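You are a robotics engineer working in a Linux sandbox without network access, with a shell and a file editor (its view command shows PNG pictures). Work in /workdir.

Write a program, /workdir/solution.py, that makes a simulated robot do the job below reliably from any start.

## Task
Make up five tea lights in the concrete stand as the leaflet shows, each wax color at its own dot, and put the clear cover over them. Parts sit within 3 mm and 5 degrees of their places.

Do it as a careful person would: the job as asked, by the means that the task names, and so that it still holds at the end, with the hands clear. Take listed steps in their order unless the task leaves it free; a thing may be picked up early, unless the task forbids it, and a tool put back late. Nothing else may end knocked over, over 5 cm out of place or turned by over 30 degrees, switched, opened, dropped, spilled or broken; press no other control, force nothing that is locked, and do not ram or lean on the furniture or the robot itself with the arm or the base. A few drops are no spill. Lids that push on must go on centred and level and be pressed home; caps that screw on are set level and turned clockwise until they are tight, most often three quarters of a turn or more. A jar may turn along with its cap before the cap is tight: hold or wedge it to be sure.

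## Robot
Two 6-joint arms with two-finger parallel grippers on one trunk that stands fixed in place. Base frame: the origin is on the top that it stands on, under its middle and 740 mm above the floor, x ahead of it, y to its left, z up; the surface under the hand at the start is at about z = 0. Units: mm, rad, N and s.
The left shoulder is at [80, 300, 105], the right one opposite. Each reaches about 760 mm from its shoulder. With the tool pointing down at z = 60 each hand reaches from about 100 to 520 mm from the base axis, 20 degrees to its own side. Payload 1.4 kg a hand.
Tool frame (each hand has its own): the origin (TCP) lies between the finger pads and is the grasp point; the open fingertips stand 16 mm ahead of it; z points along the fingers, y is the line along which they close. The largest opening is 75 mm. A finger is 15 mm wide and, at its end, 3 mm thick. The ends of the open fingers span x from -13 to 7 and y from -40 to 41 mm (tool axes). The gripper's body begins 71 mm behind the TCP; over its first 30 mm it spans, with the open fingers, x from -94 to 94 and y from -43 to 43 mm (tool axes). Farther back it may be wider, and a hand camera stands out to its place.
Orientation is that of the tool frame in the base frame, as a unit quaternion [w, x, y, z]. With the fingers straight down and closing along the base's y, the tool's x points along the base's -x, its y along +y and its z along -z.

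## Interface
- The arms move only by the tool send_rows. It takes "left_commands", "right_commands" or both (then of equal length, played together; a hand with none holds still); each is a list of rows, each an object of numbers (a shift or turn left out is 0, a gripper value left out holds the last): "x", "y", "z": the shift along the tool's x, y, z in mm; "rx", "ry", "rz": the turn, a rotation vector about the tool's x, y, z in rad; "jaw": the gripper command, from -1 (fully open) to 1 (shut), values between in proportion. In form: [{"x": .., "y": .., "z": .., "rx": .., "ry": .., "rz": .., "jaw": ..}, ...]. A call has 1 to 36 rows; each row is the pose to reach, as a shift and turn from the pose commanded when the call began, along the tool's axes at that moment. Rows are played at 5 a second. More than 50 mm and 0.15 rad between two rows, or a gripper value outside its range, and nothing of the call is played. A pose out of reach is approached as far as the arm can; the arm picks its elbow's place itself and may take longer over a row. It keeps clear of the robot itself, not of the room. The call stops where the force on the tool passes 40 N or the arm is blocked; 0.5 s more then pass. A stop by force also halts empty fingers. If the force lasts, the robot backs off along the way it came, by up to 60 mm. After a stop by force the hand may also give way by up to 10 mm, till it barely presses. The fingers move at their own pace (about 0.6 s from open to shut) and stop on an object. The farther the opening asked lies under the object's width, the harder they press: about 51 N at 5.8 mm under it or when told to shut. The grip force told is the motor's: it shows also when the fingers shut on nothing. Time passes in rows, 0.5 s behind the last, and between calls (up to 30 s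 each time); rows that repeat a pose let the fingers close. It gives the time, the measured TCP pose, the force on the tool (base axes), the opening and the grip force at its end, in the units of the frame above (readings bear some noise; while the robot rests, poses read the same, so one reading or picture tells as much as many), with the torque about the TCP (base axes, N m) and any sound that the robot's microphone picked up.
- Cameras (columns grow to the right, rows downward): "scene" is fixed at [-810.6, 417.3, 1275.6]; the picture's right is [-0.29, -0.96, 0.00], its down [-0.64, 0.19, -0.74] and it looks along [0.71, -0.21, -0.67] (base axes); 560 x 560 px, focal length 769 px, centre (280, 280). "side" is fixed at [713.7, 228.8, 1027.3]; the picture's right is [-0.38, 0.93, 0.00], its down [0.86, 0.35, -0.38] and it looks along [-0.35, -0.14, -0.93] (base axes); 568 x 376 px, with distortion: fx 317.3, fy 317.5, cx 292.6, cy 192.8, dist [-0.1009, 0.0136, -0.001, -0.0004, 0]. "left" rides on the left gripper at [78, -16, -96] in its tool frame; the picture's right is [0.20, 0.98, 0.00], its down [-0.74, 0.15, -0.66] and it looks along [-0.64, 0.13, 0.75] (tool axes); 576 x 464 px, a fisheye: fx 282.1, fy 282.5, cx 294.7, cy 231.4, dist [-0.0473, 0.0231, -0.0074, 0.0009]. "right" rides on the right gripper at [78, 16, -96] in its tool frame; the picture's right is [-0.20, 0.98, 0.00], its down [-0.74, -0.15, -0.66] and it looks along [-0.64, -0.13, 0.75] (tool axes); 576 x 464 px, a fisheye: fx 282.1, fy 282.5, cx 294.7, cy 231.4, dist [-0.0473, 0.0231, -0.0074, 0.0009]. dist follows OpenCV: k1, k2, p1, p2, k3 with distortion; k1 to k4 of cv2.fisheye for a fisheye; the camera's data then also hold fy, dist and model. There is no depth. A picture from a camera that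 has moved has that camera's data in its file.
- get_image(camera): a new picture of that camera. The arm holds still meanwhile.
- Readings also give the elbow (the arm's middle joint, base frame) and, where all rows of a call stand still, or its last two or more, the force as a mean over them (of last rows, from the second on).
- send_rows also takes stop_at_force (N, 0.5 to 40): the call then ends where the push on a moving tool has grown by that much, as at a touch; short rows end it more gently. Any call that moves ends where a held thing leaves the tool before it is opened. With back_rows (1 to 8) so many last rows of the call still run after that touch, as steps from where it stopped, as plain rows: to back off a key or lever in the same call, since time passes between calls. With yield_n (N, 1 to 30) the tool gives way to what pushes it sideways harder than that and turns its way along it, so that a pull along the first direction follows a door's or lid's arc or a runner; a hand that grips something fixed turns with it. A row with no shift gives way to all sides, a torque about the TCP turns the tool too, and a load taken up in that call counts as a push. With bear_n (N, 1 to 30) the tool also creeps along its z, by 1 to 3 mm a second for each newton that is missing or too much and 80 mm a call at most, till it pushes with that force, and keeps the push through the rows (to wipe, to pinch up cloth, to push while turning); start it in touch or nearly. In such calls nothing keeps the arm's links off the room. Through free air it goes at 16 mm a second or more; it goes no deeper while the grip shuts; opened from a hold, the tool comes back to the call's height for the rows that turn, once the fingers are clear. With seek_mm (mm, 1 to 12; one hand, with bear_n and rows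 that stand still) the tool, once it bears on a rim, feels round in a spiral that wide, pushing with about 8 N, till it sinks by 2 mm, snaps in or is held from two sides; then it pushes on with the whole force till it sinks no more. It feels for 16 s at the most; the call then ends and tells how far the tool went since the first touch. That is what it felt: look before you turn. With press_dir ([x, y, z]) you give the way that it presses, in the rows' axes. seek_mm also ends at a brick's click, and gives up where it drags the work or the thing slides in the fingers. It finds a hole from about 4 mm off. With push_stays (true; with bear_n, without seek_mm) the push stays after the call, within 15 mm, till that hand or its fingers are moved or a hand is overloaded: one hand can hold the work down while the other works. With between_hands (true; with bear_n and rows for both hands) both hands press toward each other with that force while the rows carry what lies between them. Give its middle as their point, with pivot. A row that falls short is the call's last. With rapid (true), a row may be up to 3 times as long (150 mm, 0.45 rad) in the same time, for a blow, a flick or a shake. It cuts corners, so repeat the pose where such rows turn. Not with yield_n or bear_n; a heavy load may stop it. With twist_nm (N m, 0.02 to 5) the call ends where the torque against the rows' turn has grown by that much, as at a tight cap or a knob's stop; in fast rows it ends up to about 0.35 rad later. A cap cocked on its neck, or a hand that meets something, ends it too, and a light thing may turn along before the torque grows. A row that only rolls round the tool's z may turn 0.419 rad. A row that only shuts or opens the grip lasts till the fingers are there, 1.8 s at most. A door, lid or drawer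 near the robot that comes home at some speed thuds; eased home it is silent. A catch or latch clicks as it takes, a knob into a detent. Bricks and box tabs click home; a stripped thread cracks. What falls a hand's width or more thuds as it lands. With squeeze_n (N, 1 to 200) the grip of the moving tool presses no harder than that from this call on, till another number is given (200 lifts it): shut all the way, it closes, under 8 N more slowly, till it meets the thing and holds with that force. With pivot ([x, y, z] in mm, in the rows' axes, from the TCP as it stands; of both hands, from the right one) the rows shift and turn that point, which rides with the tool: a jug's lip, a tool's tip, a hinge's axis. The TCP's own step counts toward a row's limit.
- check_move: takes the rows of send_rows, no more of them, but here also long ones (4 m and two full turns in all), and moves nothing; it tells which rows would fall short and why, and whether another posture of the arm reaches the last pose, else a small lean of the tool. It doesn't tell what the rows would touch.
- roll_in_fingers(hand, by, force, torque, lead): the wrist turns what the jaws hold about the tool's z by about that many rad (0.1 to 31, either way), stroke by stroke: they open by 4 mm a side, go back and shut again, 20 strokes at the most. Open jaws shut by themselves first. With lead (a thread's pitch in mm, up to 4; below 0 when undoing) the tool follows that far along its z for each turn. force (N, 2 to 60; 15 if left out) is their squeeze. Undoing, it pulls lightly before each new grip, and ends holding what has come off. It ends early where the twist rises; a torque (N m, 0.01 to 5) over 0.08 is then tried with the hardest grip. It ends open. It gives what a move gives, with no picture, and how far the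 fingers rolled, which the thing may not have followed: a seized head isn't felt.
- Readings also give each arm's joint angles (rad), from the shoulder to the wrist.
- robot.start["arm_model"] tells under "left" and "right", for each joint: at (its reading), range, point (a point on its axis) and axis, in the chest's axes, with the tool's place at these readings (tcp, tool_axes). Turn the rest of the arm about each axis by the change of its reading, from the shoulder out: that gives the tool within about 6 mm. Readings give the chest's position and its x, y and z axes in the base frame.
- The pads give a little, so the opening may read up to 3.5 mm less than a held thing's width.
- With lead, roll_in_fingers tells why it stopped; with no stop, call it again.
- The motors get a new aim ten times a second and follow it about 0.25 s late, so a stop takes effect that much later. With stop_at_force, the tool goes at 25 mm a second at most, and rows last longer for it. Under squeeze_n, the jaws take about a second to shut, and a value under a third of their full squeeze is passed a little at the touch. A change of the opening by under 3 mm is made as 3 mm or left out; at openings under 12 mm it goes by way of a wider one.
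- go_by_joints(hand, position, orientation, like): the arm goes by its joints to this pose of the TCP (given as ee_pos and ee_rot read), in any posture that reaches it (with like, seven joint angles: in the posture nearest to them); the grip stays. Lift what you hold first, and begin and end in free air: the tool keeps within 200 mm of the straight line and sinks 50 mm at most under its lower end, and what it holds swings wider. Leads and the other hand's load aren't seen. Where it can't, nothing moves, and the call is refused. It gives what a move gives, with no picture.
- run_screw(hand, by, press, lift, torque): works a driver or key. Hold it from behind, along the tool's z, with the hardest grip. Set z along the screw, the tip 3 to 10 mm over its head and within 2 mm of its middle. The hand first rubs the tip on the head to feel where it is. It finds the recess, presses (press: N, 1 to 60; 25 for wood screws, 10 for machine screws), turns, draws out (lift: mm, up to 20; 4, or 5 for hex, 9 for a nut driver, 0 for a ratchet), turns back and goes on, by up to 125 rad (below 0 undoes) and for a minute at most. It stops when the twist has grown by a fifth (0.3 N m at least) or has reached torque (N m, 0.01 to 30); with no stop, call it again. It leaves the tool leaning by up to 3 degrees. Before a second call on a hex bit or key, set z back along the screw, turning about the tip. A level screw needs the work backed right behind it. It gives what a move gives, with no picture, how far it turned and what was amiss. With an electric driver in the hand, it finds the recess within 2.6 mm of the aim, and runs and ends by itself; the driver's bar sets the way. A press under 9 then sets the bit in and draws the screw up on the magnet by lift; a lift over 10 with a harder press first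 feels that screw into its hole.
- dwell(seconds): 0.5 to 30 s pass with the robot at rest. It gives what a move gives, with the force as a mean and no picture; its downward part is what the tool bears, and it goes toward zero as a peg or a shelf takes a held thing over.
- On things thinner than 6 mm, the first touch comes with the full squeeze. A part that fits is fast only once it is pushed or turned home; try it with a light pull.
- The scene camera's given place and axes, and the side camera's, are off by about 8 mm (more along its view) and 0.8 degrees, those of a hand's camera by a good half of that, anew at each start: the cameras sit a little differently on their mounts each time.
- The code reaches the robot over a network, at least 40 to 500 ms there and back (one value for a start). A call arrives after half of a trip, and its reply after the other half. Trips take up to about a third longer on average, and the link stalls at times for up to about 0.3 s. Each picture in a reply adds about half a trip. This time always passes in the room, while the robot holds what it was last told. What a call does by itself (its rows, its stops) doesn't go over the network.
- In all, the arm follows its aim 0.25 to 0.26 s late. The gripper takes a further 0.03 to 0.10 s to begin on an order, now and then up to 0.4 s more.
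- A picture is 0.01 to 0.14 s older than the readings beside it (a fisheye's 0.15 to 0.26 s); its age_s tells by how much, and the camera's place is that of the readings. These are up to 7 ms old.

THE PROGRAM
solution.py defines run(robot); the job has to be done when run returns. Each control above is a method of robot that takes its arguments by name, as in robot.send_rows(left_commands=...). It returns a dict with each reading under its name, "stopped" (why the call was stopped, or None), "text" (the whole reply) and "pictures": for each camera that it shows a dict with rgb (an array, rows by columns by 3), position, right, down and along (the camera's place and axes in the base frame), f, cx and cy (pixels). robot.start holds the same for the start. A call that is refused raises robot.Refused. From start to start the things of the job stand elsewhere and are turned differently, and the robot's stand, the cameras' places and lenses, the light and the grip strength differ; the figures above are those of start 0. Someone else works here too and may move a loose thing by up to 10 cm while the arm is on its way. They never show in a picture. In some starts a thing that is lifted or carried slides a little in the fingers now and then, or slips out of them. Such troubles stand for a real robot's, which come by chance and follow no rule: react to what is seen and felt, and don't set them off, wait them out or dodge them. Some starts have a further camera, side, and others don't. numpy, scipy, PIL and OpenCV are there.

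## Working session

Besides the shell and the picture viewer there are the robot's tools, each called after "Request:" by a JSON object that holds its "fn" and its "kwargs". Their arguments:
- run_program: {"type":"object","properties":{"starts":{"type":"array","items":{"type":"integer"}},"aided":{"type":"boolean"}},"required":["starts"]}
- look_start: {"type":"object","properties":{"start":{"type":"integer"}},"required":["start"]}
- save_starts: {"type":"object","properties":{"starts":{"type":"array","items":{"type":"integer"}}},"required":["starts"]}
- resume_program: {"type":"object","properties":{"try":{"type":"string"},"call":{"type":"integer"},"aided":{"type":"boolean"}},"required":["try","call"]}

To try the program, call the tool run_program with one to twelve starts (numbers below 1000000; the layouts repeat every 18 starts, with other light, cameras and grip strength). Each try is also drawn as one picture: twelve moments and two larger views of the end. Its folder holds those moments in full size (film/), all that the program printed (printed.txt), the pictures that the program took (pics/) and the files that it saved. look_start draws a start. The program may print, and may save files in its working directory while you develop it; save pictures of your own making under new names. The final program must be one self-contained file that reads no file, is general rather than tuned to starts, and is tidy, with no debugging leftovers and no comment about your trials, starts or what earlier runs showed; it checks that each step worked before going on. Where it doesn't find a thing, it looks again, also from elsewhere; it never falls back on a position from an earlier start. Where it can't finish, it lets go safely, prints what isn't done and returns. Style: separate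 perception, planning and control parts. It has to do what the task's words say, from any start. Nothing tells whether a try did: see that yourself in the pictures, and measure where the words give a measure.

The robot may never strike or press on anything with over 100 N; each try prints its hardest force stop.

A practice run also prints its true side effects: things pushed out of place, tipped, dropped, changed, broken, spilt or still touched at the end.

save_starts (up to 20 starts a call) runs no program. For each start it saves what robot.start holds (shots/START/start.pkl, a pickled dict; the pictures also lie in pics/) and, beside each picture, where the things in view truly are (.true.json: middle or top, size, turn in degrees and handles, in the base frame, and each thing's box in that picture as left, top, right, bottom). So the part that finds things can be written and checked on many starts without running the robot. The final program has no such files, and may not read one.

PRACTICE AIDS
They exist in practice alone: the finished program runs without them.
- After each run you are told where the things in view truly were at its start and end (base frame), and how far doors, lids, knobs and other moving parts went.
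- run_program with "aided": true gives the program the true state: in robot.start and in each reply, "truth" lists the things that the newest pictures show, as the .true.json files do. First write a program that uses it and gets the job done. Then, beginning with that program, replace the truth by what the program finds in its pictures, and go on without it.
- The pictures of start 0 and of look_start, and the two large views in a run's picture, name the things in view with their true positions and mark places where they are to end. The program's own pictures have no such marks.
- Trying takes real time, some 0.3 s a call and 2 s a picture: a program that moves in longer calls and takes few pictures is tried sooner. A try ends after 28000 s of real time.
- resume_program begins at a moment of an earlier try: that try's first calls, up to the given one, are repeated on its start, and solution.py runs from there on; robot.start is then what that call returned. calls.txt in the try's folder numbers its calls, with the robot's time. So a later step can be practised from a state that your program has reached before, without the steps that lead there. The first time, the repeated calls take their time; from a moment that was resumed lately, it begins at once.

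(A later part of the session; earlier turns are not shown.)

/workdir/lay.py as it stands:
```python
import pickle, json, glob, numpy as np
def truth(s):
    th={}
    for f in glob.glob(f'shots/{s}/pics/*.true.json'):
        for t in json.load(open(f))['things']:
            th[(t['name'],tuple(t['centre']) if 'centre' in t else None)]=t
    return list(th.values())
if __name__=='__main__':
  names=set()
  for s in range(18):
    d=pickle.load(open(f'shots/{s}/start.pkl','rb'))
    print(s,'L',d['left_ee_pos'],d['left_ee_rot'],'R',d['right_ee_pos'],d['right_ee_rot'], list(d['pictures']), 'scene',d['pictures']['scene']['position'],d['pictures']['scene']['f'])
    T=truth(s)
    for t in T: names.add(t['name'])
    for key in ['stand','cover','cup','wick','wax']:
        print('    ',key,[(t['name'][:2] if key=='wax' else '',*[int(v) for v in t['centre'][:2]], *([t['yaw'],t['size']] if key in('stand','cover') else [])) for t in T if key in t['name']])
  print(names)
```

```bash
cd /workdir
mkdir -p src; cat > src/s1_geometry.py <<'E'
"""Make up five tea lights in the concrete stand and put the clear cover over them.

The parts go in as the leaflet shows: cups, wicks, wax blanks, cover. The file has five parts:
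geometry, perception, planning, control and the job. Units are mm, rad, N and s. Places are in
the base frame, with the table top at z = 0.
"""
import itertools
from dataclasses import dataclass, field

import cv2
import numpy as np
from scipy.ndimage import gaussian_filter1d
from scipy.optimize import linear_sum_assignment
from scipy.spatial.transform import Rotation

# ======================================================================================
# Geometry: sizes, frames, arm kinematics and cameras
# ======================================================================================

HANDS = ("left", "right")
UP = np.array([0.0, 0.0, 1.0])

RADIUS = {"cup": 20.0, "wick": 7.0, "wax": 17.5}
HEIGHT = {"cup": 22.0, "wick": 31.0, "wax": 20.0, "stand": 18.0, "cover": 42.0}
OUTLINE = np.array([126.0, 29.0])  # half length and width of the stand's foot and of the cover
BLOCK = np.array([123.5, 26.4])  # the same of the raised block that the cover goes over
LEDGE = 10.0  # height of the pockets' floors and of the ledge that the cover rests on
POCKETS = 48.0 * np.arange(-2, 3)
POCKET_RADIUS = 20.4
DOT_RADIUS = 10.8
LEAFLET = np.array([420.0, 193.0, 265.0])  # width, depth and height of the leaning sheet
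HUES = {"pink": 346.0, "yellow": 46.0, "green": 108.0, "blue": 211.0, "purple": 271.0}

ARM_BASE = {"left": np.array([60.0, 300.0, 0.0]), "right": np.array([60.0, -300.0, 0.0])}
UPPER_ARM = 264.0
FOREARM = np.array([-60.0, 0.0, 245.0])
WRIST = 74.0
WRIST_TO_TCP = np.array([44.0, 0.0, 166.3])
JOINT_RANGE = np.array([[-2.3, 2.3], [-1.45, 2.0], [0.27, 2.95], [-1.5, 1.5], [-1.4, 1.4], [-2.0, 2.0]])
FULL_OPENING = 75.0
FINGERTIP = 16.0
# A finger's outline in the tool frame, y counted outward from its pad: back edge, tip, front edge.
FINGER = np.array([[-71.8, 3.5, -56.8], [-7.5, -0.2, 14.7], [3.4, 0.3, 16.2], [4.9, 2.6, 16.7],
                   [5.0, 7.5, -11.2], [4.5, 23.9, -49.2], [0.6, 27.4, -57.7]])


def turn(axis, angle):
    """Rotation about coordinate axis 0, 1 or 2; the angle may be an array."""
    angle = np.asarray(angle, float)
    rot = np.zeros(angle.shape + (3, 3))
    i, j = (axis + 1) % 3, (axis + 2) % 3
    rot[..., axis, axis] = 1.0
    rot[..., i, i] = rot[..., j, j] = np.cos(angle)
    rot[..., j, i] = np.sin(angle)
    rot[..., i, j] = -rot[..., j, i]
    return rot


def from_rotvec(vector):
    return cv2.Rodrigues(np.asarray(vector, float))[0]


def to_rotvec(rot):
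    return Rotation.from_matrix(rot).as_rotvec()


def norm(vectors):
    return np.linalg.norm(vectors, axis=-1)


def unit(vectors):
    return vectors / (norm(vectors)[..., None] + 1e-12)


def wrap(angle, period=2 * np.pi):
    return (angle + period / 2) % period - period / 2


def heading(angle):
    return np.stack([np.cos(angle), np.sin(angle), np.zeros(np.shape(angle))], -1)


def at_height(point, z):
    return np.array([point[0], point[1], z], float)


def bearing(hand, point):
    """Direction and distance of a point from an arm's base."""
    x, y = np.asarray(point)[:2] - ARM_BASE[hand][:2]
    return np.arctan2(y, x), np.hypot(x, y)


class Pose:
    """A frame: origin p and axes R. `a @ b` chains frames, `a(points)` maps points out of one."""

    def __init__(self, p=(0.0, 0.0, 0.0), R=None):
        self.p = np.array(p, float)
        self.R = np.eye(3) if R is None else R

    def __call__(self, points):
        return np.asarray(points, float) @ self.R.T + self.p

    def __matmul__(self, other):
        return Pose(self(other.p), self.R @ other.R)

    def local(self, points):
        return (np.asarray(points, float) - self.p) @ self.R

    def inverse(self):
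        return Pose(-self.p @ self.R, self.R.T)

    def shifted(self, shift):
        return Pose(self.p + shift, self.R)

    def nudged(self, step):
        """Shifted by step[:3] and turned about its origin by step[3:]."""
        return Pose(self.p + step[:3], from_rotvec(step[3:]) @ self.R)

    def step_to(self, other):
        return np.r_[other.p - self.p, to_rotvec(other.R @ self.R.T)]

    @property
    def yaw(self):
        return np.arctan2(self.R[1, 0], self.R[0, 0])


def on_table(x, y, yaw=0.0):
    return Pose((x, y, 0.0), turn(2, yaw))


def tool_axes(yaw, pitch=0.0):
    """Fingers down, closing level and across `yaw`, their tips leaning by `pitch` toward `yaw`."""
    return turn(2, yaw) @ turn(1, np.pi - pitch)


def link_frames(hand, q):
    """Origins and axes at shoulder, elbow, wrist pitch joint, wrist centre and TCP.

    The joints are base, shoulder, elbow, wrist pitch, wrist yaw and roll; q may be a batch.
    """
    q = np.asarray(q, float)
    column = turn(2, q[..., 0])
    upper = column @ turn(1, q[..., 1])
    fore = upper @ turn(1, q[..., 2])
    wrist = fore @ turn(1, q[..., 3])
    tool = wrist @ turn(0, q[..., 4]) @ turn(2, q[..., 5])
    shoulder = ARM_BASE[hand] + column @ [20.0, 0.0, 105.0]
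    elbow = shoulder + UPPER_ARM * upper[..., 2]
    pitch_joint = elbow + fore @ FOREARM
    centre = pitch_joint + WRIST * wrist[..., 2]
    tcp = centre + tool @ WRIST_TO_TCP
    return (shoulder, elbow, pitch_joint, centre, tcp), (upper, fore, wrist, wrist, tool)


def forward(hand, q):
    origins, axes = link_frames(hand, q)
    return Pose(origins[-1], axes[-1])


def inverse(hand, pose):
    """Joint angles for a TCP pose, elbow up. Out of reach, the elbow comes out straight."""
    centre = pose(-WRIST_TO_TCP) - ARM_BASE[hand]
    base = np.arctan2(centre[1], centre[0])
    axes = turn(2, -base) @ pose.R
    side = -np.arcsin(np.clip(axes[1, 2], -1.0, 1.0))
    slope = np.arctan2(axes[0, 2], axes[2, 2]) % (2 * np.pi)
    rest = (turn(1, slope) @ turn(0, side)).T @ axes
    out = np.hypot(centre[0], centre[1]) - 20.0 - WRIST * np.sin(slope)
    rise = centre[2] - 105.0 - WRIST * np.cos(slope)
    fore = norm(FOREARM)
    bend = np.arccos(np.clip((out**2 + rise**2 - UPPER_ARM**2 - fore**2) / (2 * UPPER_ARM * fore), -1.0, 1.0))
    shoulder = np.arctan2(out, rise) - np.arctan2(fore * np.sin(bend), UPPER_ARM + fore * np.cos(bend))
    elbow = bend + np.arctan2(-FOREARM[0], FOREARM[2])
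    return np.array([base, shoulder, elbow, slope - shoulder - elbow, side, np.arctan2(rest[1, 0], rest[0, 0])])


def joint_margin(q):
    return np.minimum(q - JOINT_RANGE[:, 0], JOINT_RANGE[:, 1] - q).min(-1)


def gravity_torques(hand, q):
    """Rough weight torques (N m) on shoulder, elbow, wrist pitch and wrist yaw."""
    (shoulder, elbow, pitch_joint, centre, _), (upper, _, wrist, _, tool) = link_frames(hand, q)
    masses = [(1.5, (shoulder + elbow) / 2), (1.0, (elbow + pitch_joint) / 2), (0.9, centre),
              (0.6, centre + 70.0 * tool[..., 2])]
    joints = [(shoulder, upper[..., 1]), (elbow, upper[..., 1]), (pitch_joint, upper[..., 1]), (centre, wrist[..., 0])]
    torques = []
    for first, (origin, axis) in enumerate(joints):
        lever = sum(mass * (place - origin) for mass, place in masses[first:])
        torques.append(9.81e-3 * (lever[..., 0] * axis[..., 1] - lever[..., 1] * axis[..., 0]))
    return np.stack(torques, -1)


def arm_spheres(hand, q):
    """Centres and radii of spheres that cover the arm from the shoulder to the gripper's neck."""
    (shoulder, elbow, pitch_joint, centre, _), (_, fore, wrist, _, tool) = link_frames(hand, q)
    knuckle = elbow + FOREARM[0] * fore[..., 0]
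    spheres = [(shoulder + t * (elbow - shoulder), 42.0) for t in np.linspace(0.2, 1.0, 5)]
    spheres += [(knuckle + t * (pitch_joint - knuckle), 42.0) for t in np.linspace(0.0, 1.0, 6)]
    spheres += [(centre - 58.0 * wrist[..., 0], 42.0), (centre, 40.0), (centre + 45.0 * tool[..., 2], 38.0)]
    return np.stack([place for place, _ in spheres], -2), np.array([radius for _, radius in spheres])


def gripper_spheres(hand, opening):
    """Centres (tool frame) and radii of spheres that cover fingers, gripper body and camera."""
    finger = [(3, 1.5, 14, 2), (-6, 1.5, 14, 2), (2, 2.5, 6, 3), (-12, 2.5, 6, 3), (1, 4, -4, 4), (-10, 4, -4, 4),
              (-20, 4, -4, 4), (-2, 7, -17, 7), (-15, 7, -17, 7), (-29, 7, -17, 7), (-6, 11, -35, 11),
              (-25, 10, -36, 10), (-46, 9, -36, 9), (-8, 15, -56, 15), (-35, 14, -56, 14), (-62, 14, -57, 13),
              (-82, 14, -58, 13)]
    spheres = [(x, sign * (y + opening / 2), z, r) for sign in (-1, 1) for x, y, z, r in finger]
    spheres += [(x, y, -78, 22) for x in (-76, -44, -12) for y in (-26, 26)] + [(-82, 0, -98, 22)]
    side = -16.0 if hand == "left" else 16.0
    spheres += [(84, side, -103, 19), (55, 0.8 * side, -110, 10), (25, 0.6 * side, -116, 10)]
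    spheres = np.array(spheres, float)
    return spheres[:, :3], spheres[:, 3]


class Camera:
    """A pinhole, radially distorted or fisheye camera at a pose."""

    def __init__(self, picture, pose=None):
        if pose is None:
            left, _, right = np.linalg.svd(np.array([picture["right"], picture["down"], picture["along"]], float).T)
            pose = Pose(picture["position"], left @ right)
        self.pose = pose
        self.focal = np.array([picture["f"], picture.get("fy", picture["f"])], float)
        self.centre = np.array([picture["cx"], picture["cy"]], float)
        self.fisheye = picture.get("model") == "fisheye"
        self.dist = np.array(picture.get("dist", np.zeros(5)), float)

    def at(self, pose):
        moved = object.__new__(Camera)
        moved.__dict__.update(self.__dict__, pose=pose)
        return moved

    def _stretch(self, square):
        k = self.dist
        return 1 + square * (k[0] + square * (k[1] + square * (k[2] + square * k[3])))

    def pixels(self, local):
        """Pixels of points given in the camera's own frame."""
        x, y, z = local[..., 0], local[..., 1], local[..., 2]
        if self.fisheye:
            off = np.hypot(x, y) + 1e-9
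            angle = np.minimum(np.arctan2(off, z), 1.8)
            scale = angle * self._stretch(angle**2) / off
            return np.stack([x * scale, y * scale], -1) * self.focal + self.centre
        z = np.maximum(z, 1e-3)
        x, y, k = x / z, y / z, self.dist
        square = np.minimum(x * x + y * y, 2.0)
        scale = 1 + square * (k[0] + square * (k[1] + square * k[4]))
        return np.stack([x * scale + 2 * k[2] * x * y + k[3] * (square + 2 * x * x),
                         y * scale + 2 * k[3] * x * y + k[2] * (square + 2 * y * y)], -1) * self.focal + self.centre

    def project(self, points):
        return self.pixels(self.pose.local(points))

    def rays(self, pixels):
        """Unit directions of the fisheye camera's pixels."""
        flat = (np.asarray(pixels, float) - self.centre) / self.focal
        bent = norm(flat) + 1e-9
        angle = bent
        for _ in range(6):
            angle = bent / self._stretch(angle**2)
        return np.concatenate([flat * (np.sin(angle) / bent)[..., None], np.cos(angle)[..., None]], -1) @ self.pose.R.T

    def on_plane(self, pixels, z):
        rays = self.rays(pixels)
        return self.pose.p + rays * ((z - self.pose.p[2]) / np.minimum(rays[..., 2], -1e-3))[..., None]
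E
cat > /workdir/leaf0.py <<'E'
import sys; sys.path.insert(0,'src')
from s1_geometry import *
import pickle
from lay import truth
ims=[]
for s in (17,5,0,3):
    d=pickle.load(open(f'shots/{s}/start.pkl','rb'))
    for cn in ('scene','side'):
        pic=d['pictures'][cn]; cam=Camera(pic); im=pic['rgb'][:,:,::-1].copy()
        for h in HANDS:
            qq=d[h+'_ee_rot']; P=Pose(d[h+'_ee_pos'],Rotation.from_quat([*qq[1:],qq[0]]).as_matrix()); q=inverse(h,P)
            assert norm(forward(h,q).p-P.p)<.01
            C,r=arm_spheres(h,q); G,g=gripper_spheres(h,75); C=np.vstack([C,P(G),[ARM_BASE[h]+[0,0,z] for z in(30,80)],ARM_BASE[h]+[20,0,105],[[0,0,z] for z in range(20,900,80)]]); r=np.r_[r,g,45,45,50,50,[25]*10]
            for c,rr in zip(C,r): cv2.circle(im,tuple(cam.project(c).astype(int)),int(rr*cam.focal[0]/max(cam.pose.local(c)[2],50)),(0,255,0),1)
        if s==17:
            L=on_table(470,-82,np.radians(-142)); Q=L([[-210,-96.5,0],[210,-96.5,0],[210,96.5,265],[-210,96.5,265]]); cv2.polylines(im,[cam.project(Q).astype(np.int32)],True,(0,0,255))
        if cn=='scene' or s in(17,0): ims.append(cv2.copyMakeBorder(im,0,560-im.shape[0],0,568-im.shape[1],0))
cv2.imwrite('tmp/a.png',np.vstack([np.hstack(ims[:3]),np.hstack(ims[3:6])]))
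E
python3 leaf0.py
```

```text
(no output)
```

View /workdir/tmp/a.png

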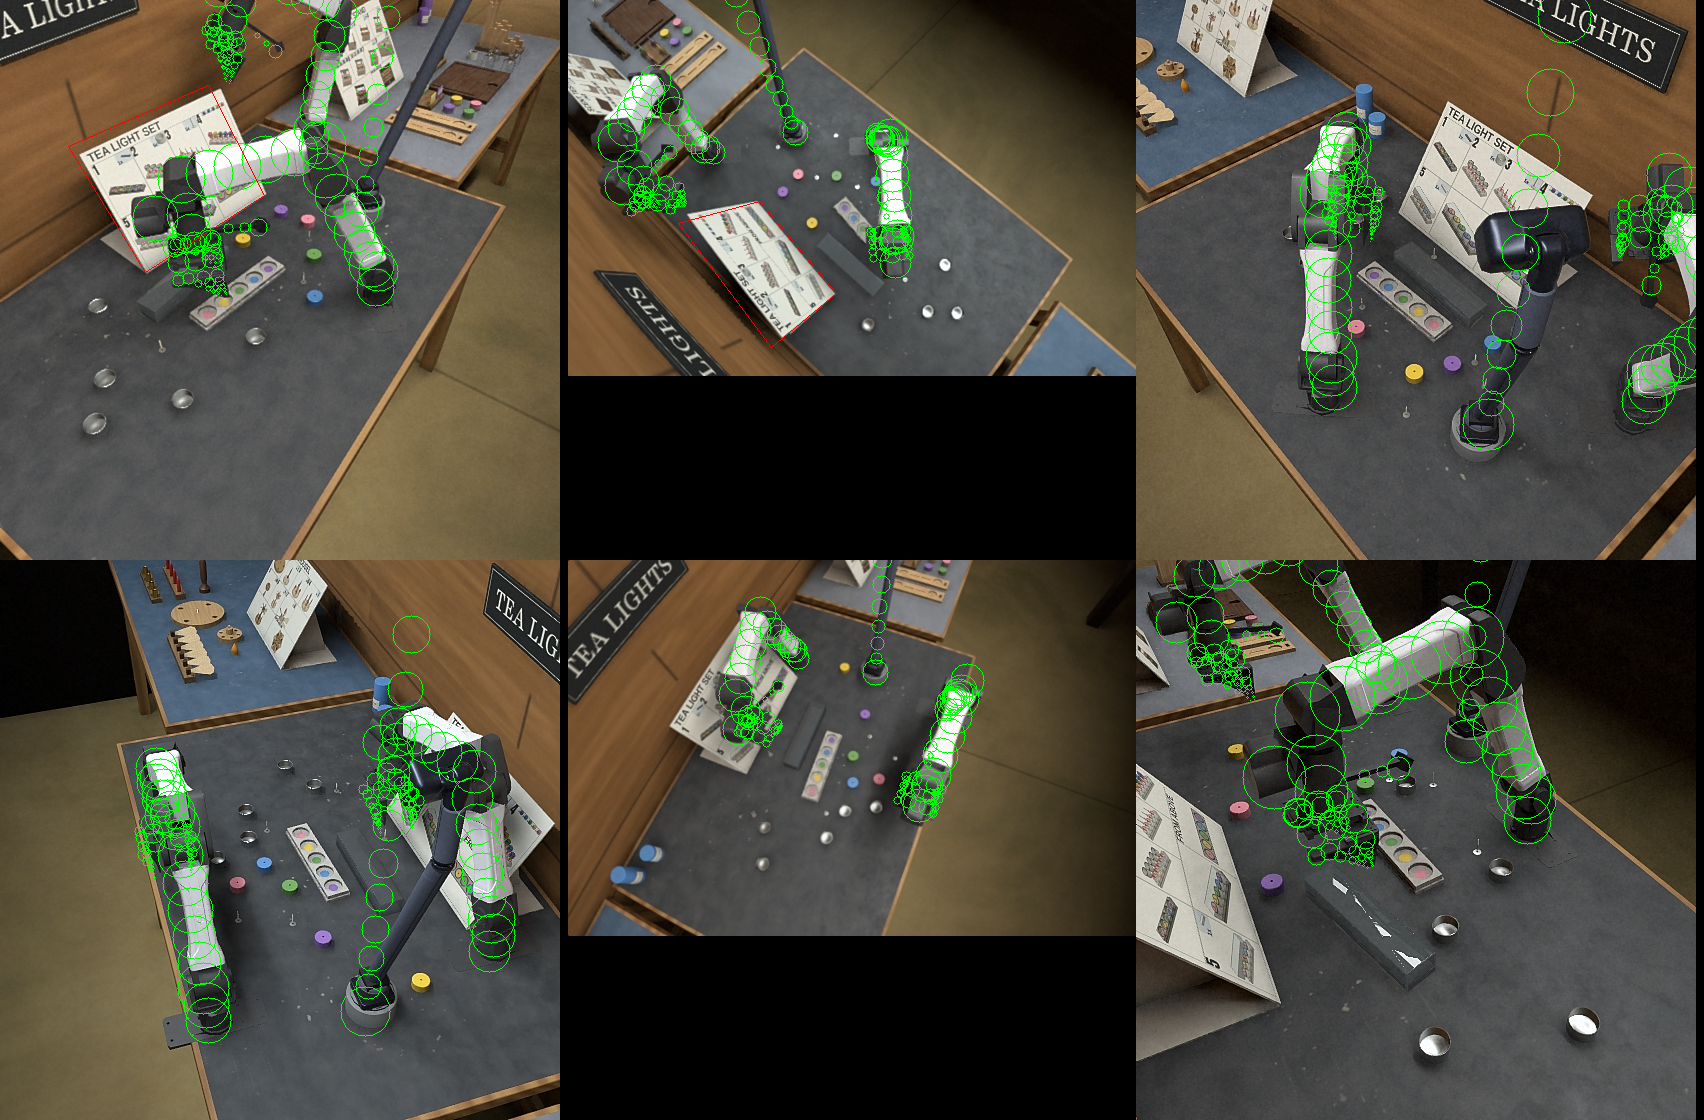

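```bash
cd /workdir && ls -la . src runs && cat src/s1_geometry.py
```

```text
.:
total 96
drwxr-xr-x  8 agent agent 4096 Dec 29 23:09 .
drwxr-xr-x 22 root  root  4096 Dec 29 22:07 ..
-rw-r--r--  1 agent agent 3024 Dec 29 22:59 ba0.py
-rw-r--r--  1 agent agent 5431 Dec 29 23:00 ba1.py
-rw-r--r--  1 agent agent 3283 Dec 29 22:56 base.py
-rw-r--r--  1 agent agent 1433 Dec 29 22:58 boxpose.py
-rw-r--r--  1 agent agent 1870 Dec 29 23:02 calib0.py
-rw-r--r--  1 agent agent 4308 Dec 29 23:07 fingerfit.py
-rw-r--r--  1 agent agent  998 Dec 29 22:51 kin0.py
-rw-r--r--  1 agent agent  880 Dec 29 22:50 lay.py
-rw-r--r--  1 agent agent 1231 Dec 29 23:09 leaf0.py
-rw-r--r--  1 agent agent  580 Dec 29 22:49 mont.py
drwxr-xr-x  2 agent agent 4096 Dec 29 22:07 pics
-rw-r--r--  1 agent agent 1034 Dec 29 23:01 rect.py
drwxr-xr-x  7 agent agent 4096 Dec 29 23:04 runs
drwxr-xr-x 20 agent agent 4096 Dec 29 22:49 shots
-rw-r--r--  1 agent agent 4931 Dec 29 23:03 solution.py
drwxr-xr-x  2 agent agent 4096 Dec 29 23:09 src
drwxr-xr-x  3 agent agent 4096 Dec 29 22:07 start0
drwxr-xr-x  2 agent agent 4096 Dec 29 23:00 tmp

runs:
total 28
drwxr-xr-x 7 agent agent 4096 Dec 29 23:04 .
drwxr-xr-x 8 agent agent 4096 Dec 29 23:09 ..
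drwxr-xr-x 4 agent agent 4096 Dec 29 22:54 002_start2
drwxr-xr-x 4 agent agent 4096 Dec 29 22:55 003_start2
drwxr-xr-x 4 agent agent 4096 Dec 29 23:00 004_start2
drwxr-xr-x 4 agent agent 4096 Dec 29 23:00 004_start9
drwxr-xr-x 4 agent agent 4096 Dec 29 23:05 005_start2

src:
total 20
drwxr-xr-x 2 agent agent  4096 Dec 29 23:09 .
drwxr-xr-x 8 agent agent  4096 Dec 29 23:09 ..
-rw-r--r-- 1 agent agent 11233 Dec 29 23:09 s1_geometry.py
"""Make up five tea lights in the concrete stand and put the clear cover over them.

The parts go in as the leaflet shows: cups, wicks, wax blanks, cover. The file has five parts:
geometry, perception, planning, control and the job. Units are mm, rad, N and s. Places are in
the base frame, with the table top at z = 0.
"""
import itertools
from dataclasses import dataclass, field

import cv2
import numpy as np
from scipy.ndimage import gaussian_filter1d
from scipy.optimize import linear_sum_assignment
from scipy.spatial.transform import Rotation

# ======================================================================================
# Geometry: sizes, frames, arm kinematics and cameras
# ======================================================================================

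HANDS = ("left", "right")
UP = np.array([0.0, 0.0, 1.0])

RADIUS = {"cup": 20.0, "wick": 7.0, "wax": 17.5}
HEIGHT = {"cup": 22.0, "wick": 31.0, "wax": 20.0, "stand": 18.0, "cover": 42.0}
OUTLINE = np.array([126.0, 29.0])  # half length and width of the stand's foot and of the cover
BLOCK = np.array([123.5, 26.4])  # the same of the raised block that the cover goes over
LEDGE = 10.0  # height of the pockets' floors and of the ledge that the cover rests on
POCKETS = 48.0 * np.arange(-2, 3)
POCKET_RADIUS = 20.4
DOT_RADIUS = 10.8
LEAFLET = np.array([420.0, 193.0, 265.0])  # width, depth and height of the leaning sheet
HUES = {"pink": 346.0, "yellow": 46.0, "green": 108.0, "blue": 211.0, "purple": 271.0}

ARM_BASE = {"left": np.array([60.0, 300.0, 0.0]), "right": np.array([60.0, -300.0, 0.0])}
UPPER_ARM = 264.0
FOREARM = np.array([-60.0, 0.0, 245.0])
WRIST = 74.0
WRIST_TO_TCP = np.array([44.0, 0.0, 166.3])
JOINT_RANGE = np.array([[-2.3, 2.3], [-1.45, 2.0], [0.27, 2.95], [-1.5, 1.5], [-1.4, 1.4], [-2.0, 2.0]])
FULL_OPENING = 75.0
FINGERTIP = 16.0
# A finger's outline in the tool frame, y counted outward from its pad: back edge, tip, front edge.
FINGER = np.array([[-71.8, 3.5, -56.8], [-7.5, -0.2, 14.7], [3.4, 0.3, 16.2], [4.9, 2.6, 16.7],
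                   [5.0, 7.5, -11.2], [4.5, 23.9, -49.2], [0.6, 27.4, -57.7]])


def turn(axis, angle):
    """Rotation about coordinate axis 0, 1 or 2; the angle may be an array."""
    angle = np.asarray(angle, float)
    rot = np.zeros(angle.shape + (3, 3))
    i, j = (axis + 1) % 3, (axis + 2) % 3
    rot[..., axis, axis] = 1.0
    rot[..., i, i] = rot[..., j, j] = np.cos(angle)
    rot[..., j, i] = np.sin(angle)
    rot[..., i, j] = -rot[..., j, i]
    return rot


def from_rotvec(vector):
    return cv2.Rodrigues(np.asarray(vector, float))[0]


def to_rotvec(rot):
    return Rotation.from_matrix(rot).as_rotvec()


def norm(vectors):
    return np.linalg.norm(vectors, axis=-1)


def unit(vectors):
    return vectors / (norm(vectors)[..., None] + 1e-12)


def wrap(angle, period=2 * np.pi):
    return (angle + period / 2) % period - period / 2


def heading(angle):
    return np.stack([np.cos(angle), np.sin(angle), np.zeros(np.shape(angle))], -1)


def at_height(point, z):
    return np.array([point[0], point[1], z], float)


def bearing(hand, point):
    """Direction and distance of a point from an arm's base."""
    x, y = np.asarray(point)[:2] - ARM_BASE[hand][:2]
    return np.arctan2(y, x), np.hypot(x, y)


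class Pose:
    """A frame: origin p and axes R. `a @ b` chains frames, `a(points)` maps points out of one."""

    def __init__(self, p=(0.0, 0.0, 0.0), R=None):
        self.p = np.array(p, float)
        self.R = np.eye(3) if R is None else R

    def __call__(self, points):
        return np.asarray(points, float) @ self.R.T + self.p

    def __matmul__(self, other):
        return Pose(self(other.p), self.R @ other.R)

    def local(self, points):
        return (np.asarray(points, float) - self.p) @ self.R

    def inverse(self):
        return Pose(-self.p @ self.R, self.R.T)

    def shifted(self, shift):
        return Pose(self.p + shift, self.R)

    def nudged(self, step):
        """Shifted by step[:3] and turned about its origin by step[3:]."""
        return Pose(self.p + step[:3], from_rotvec(step[3:]) @ self.R)

    def step_to(self, other):
        return np.r_[other.p - self.p, to_rotvec(other.R @ self.R.T)]

    @property
    def yaw(self):
        return np.arctan2(self.R[1, 0], self.R[0, 0])


def on_table(x, y, yaw=0.0):
    return Pose((x, y, 0.0), turn(2, yaw))


def tool_axes(yaw, pitch=0.0):
    """Fingers down, closing level and across `yaw`, their tips leaning by `pitch` toward `yaw`."""
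    return turn(2, yaw) @ turn(1, np.pi - pitch)


def link_frames(hand, q):
    """Origins and axes at shoulder, elbow, wrist pitch joint, wrist centre and TCP.

    The joints are base, shoulder, elbow, wrist pitch, wrist yaw and roll; q may be a batch.
    """
    q = np.asarray(q, float)
    column = turn(2, q[..., 0])
    upper = column @ turn(1, q[..., 1])
    fore = upper @ turn(1, q[..., 2])
    wrist = fore @ turn(1, q[..., 3])
    tool = wrist @ turn(0, q[..., 4]) @ turn(2, q[..., 5])
    shoulder = ARM_BASE[hand] + column @ [20.0, 0.0, 105.0]
    elbow = shoulder + UPPER_ARM * upper[..., 2]
    pitch_joint = elbow + fore @ FOREARM
    centre = pitch_joint + WRIST * wrist[..., 2]
    tcp = centre + tool @ WRIST_TO_TCP
    return (shoulder, elbow, pitch_joint, centre, tcp), (upper, fore, wrist, wrist, tool)


def forward(hand, q):
    origins, axes = link_frames(hand, q)
    return Pose(origins[-1], axes[-1])


def inverse(hand, pose):
    """Joint angles for a TCP pose, elbow up. Out of reach, the elbow comes out straight."""
    centre = pose(-WRIST_TO_TCP) - ARM_BASE[hand]
    base = np.arctan2(centre[1], centre[0])
    axes = turn(2, -base) @ pose.R
    side = -np.arcsin(np.clip(axes[1, 2], -1.0, 1.0))
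    slope = np.arctan2(axes[0, 2], axes[2, 2]) % (2 * np.pi)
    rest = (turn(1, slope) @ turn(0, side)).T @ axes
    out = np.hypot(centre[0], centre[1]) - 20.0 - WRIST * np.sin(slope)
    rise = centre[2] - 105.0 - WRIST * np.cos(slope)
    fore = norm(FOREARM)
    bend = np.arccos(np.clip((out**2 + rise**2 - UPPER_ARM**2 - fore**2) / (2 * UPPER_ARM * fore), -1.0, 1.0))
    shoulder = np.arctan2(out, rise) - np.arctan2(fore * np.sin(bend), UPPER_ARM + fore * np.cos(bend))
    elbow = bend + np.arctan2(-FOREARM[0], FOREARM[2])
    return np.array([base, shoulder, elbow, slope - shoulder - elbow, side, np.arctan2(rest[1, 0], rest[0, 0])])


def joint_margin(q):
    return np.minimum(q - JOINT_RANGE[:, 0], JOINT_RANGE[:, 1] - q).min(-1)


def gravity_torques(hand, q):
    """Rough weight torques (N m) on shoulder, elbow, wrist pitch and wrist yaw."""
    (shoulder, elbow, pitch_joint, centre, _), (upper, _, wrist, _, tool) = link_frames(hand, q)
    masses = [(1.5, (shoulder + elbow) / 2), (1.0, (elbow + pitch_joint) / 2), (0.9, centre),
              (0.6, centre + 70.0 * tool[..., 2])]
    joints = [(shoulder, upper[..., 1]), (elbow, upper[..., 1]), (pitch_joint, upper[..., 1]), (centre, wrist[..., 0])]
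    torques = []
    for first, (origin, axis) in enumerate(joints):
        lever = sum(mass * (place - origin) for mass, place in masses[first:])
        torques.append(9.81e-3 * (lever[..., 0] * axis[..., 1] - lever[..., 1] * axis[..., 0]))
    return np.stack(torques, -1)


def arm_spheres(hand, q):
    """Centres and radii of spheres that cover the arm from the shoulder to the gripper's neck."""
    (shoulder, elbow, pitch_joint, centre, _), (_, fore, wrist, _, tool) = link_frames(hand, q)
    knuckle = elbow + FOREARM[0] * fore[..., 0]
    spheres = [(shoulder + t * (elbow - shoulder), 42.0) for t in np.linspace(0.2, 1.0, 5)]
    spheres += [(knuckle + t * (pitch_joint - knuckle), 42.0) for t in np.linspace(0.0, 1.0, 6)]
    spheres += [(centre - 58.0 * wrist[..., 0], 42.0), (centre, 40.0), (centre + 45.0 * tool[..., 2], 38.0)]
    return np.stack([place for place, _ in spheres], -2), np.array([radius for _, radius in spheres])


def gripper_spheres(hand, opening):
    """Centres (tool frame) and radii of spheres that cover fingers, gripper body and camera."""
    finger = [(3, 1.5, 14, 2), (-6, 1.5, 14, 2), (2, 2.5, 6, 3), (-12, 2.5, 6, 3), (1, 4, -4, 4), (-10, 4, -4, 4),
              (-20, 4, -4, 4), (-2, 7, -17, 7), (-15, 7, -17, 7), (-29, 7, -17, 7), (-6, 11, -35, 11),
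              (-25, 10, -36, 10), (-46, 9, -36, 9), (-8, 15, -56, 15), (-35, 14, -56, 14), (-62, 14, -57, 13),
              (-82, 14, -58, 13)]
    spheres = [(x, sign * (y + opening / 2), z, r) for sign in (-1, 1) for x, y, z, r in finger]
    spheres += [(x, y, -78, 22) for x in (-76, -44, -12) for y in (-26, 26)] + [(-82, 0, -98, 22)]
    side = -16.0 if hand == "left" else 16.0
    spheres += [(84, side, -103, 19), (55, 0.8 * side, -110, 10), (25, 0.6 * side, -116, 10)]
    spheres = np.array(spheres, float)
    return spheres[:, :3], spheres[:, 3]


class Camera:
    """A pinhole, radially distorted or fisheye camera at a pose."""

    def __init__(self, picture, pose=None):
        if pose is None:
            left, _, right = np.linalg.svd(np.array([picture["right"], picture["down"], picture["along"]], float).T)
            pose = Pose(picture["position"], left @ right)
        self.pose = pose
        self.focal = np.array([picture["f"], picture.get("fy", picture["f"])], float)
        self.centre = np.array([picture["cx"], picture["cy"]], float)
        self.fisheye = picture.get("model") == "fisheye"
        self.dist = np.array(picture.get("dist", np.zeros(5)), float)

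    def at(self, pose):
        moved = object.__new__(Camera)
        moved.__dict__.update(self.__dict__, pose=pose)
        return moved

    def _stretch(self, square):
        k = self.dist
        return 1 + square * (k[0] + square * (k[1] + square * (k[2] + square * k[3])))

    def pixels(self, local):
        """Pixels of points given in the camera's own frame."""
        x, y, z = local[..., 0], local[..., 1], local[..., 2]
        if self.fisheye:
            off = np.hypot(x, y) + 1e-9
            angle = np.minimum(np.arctan2(off, z), 1.8)
            scale = angle * self._stretch(angle**2) / off
            return np.stack([x * scale, y * scale], -1) * self.focal + self.centre
        z = np.maximum(z, 1e-3)
        x, y, k = x / z, y / z, self.dist
        square = np.minimum(x * x + y * y, 2.0)
        scale = 1 + square * (k[0] + square * (k[1] + square * k[4]))
        return np.stack([x * scale + 2 * k[2] * x * y + k[3] * (square + 2 * x * x),
                         y * scale + 2 * k[3] * x * y + k[2] * (square + 2 * y * y)], -1) * self.focal + self.centre

    def project(self, points):
        return self.pixels(self.pose.local(points))

    def rays(self, pixels):
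        """Unit directions of the fisheye camera's pixels."""
        flat = (np.asarray(pixels, float) - self.centre) / self.focal
        bent = norm(flat) + 1e-9
        angle = bent
        for _ in range(6):
            angle = bent / self._stretch(angle**2)
        return np.concatenate([flat * (np.sin(angle) / bent)[..., None], np.cos(angle)[..., None]], -1) @ self.pose.R.T

    def on_plane(self, pixels, z):
        rays = self.rays(pixels)
        return self.pose.p + rays * ((z - self.pose.p[2]) / np.minimum(rays[..., 2], -1e-3))[..., None]
```

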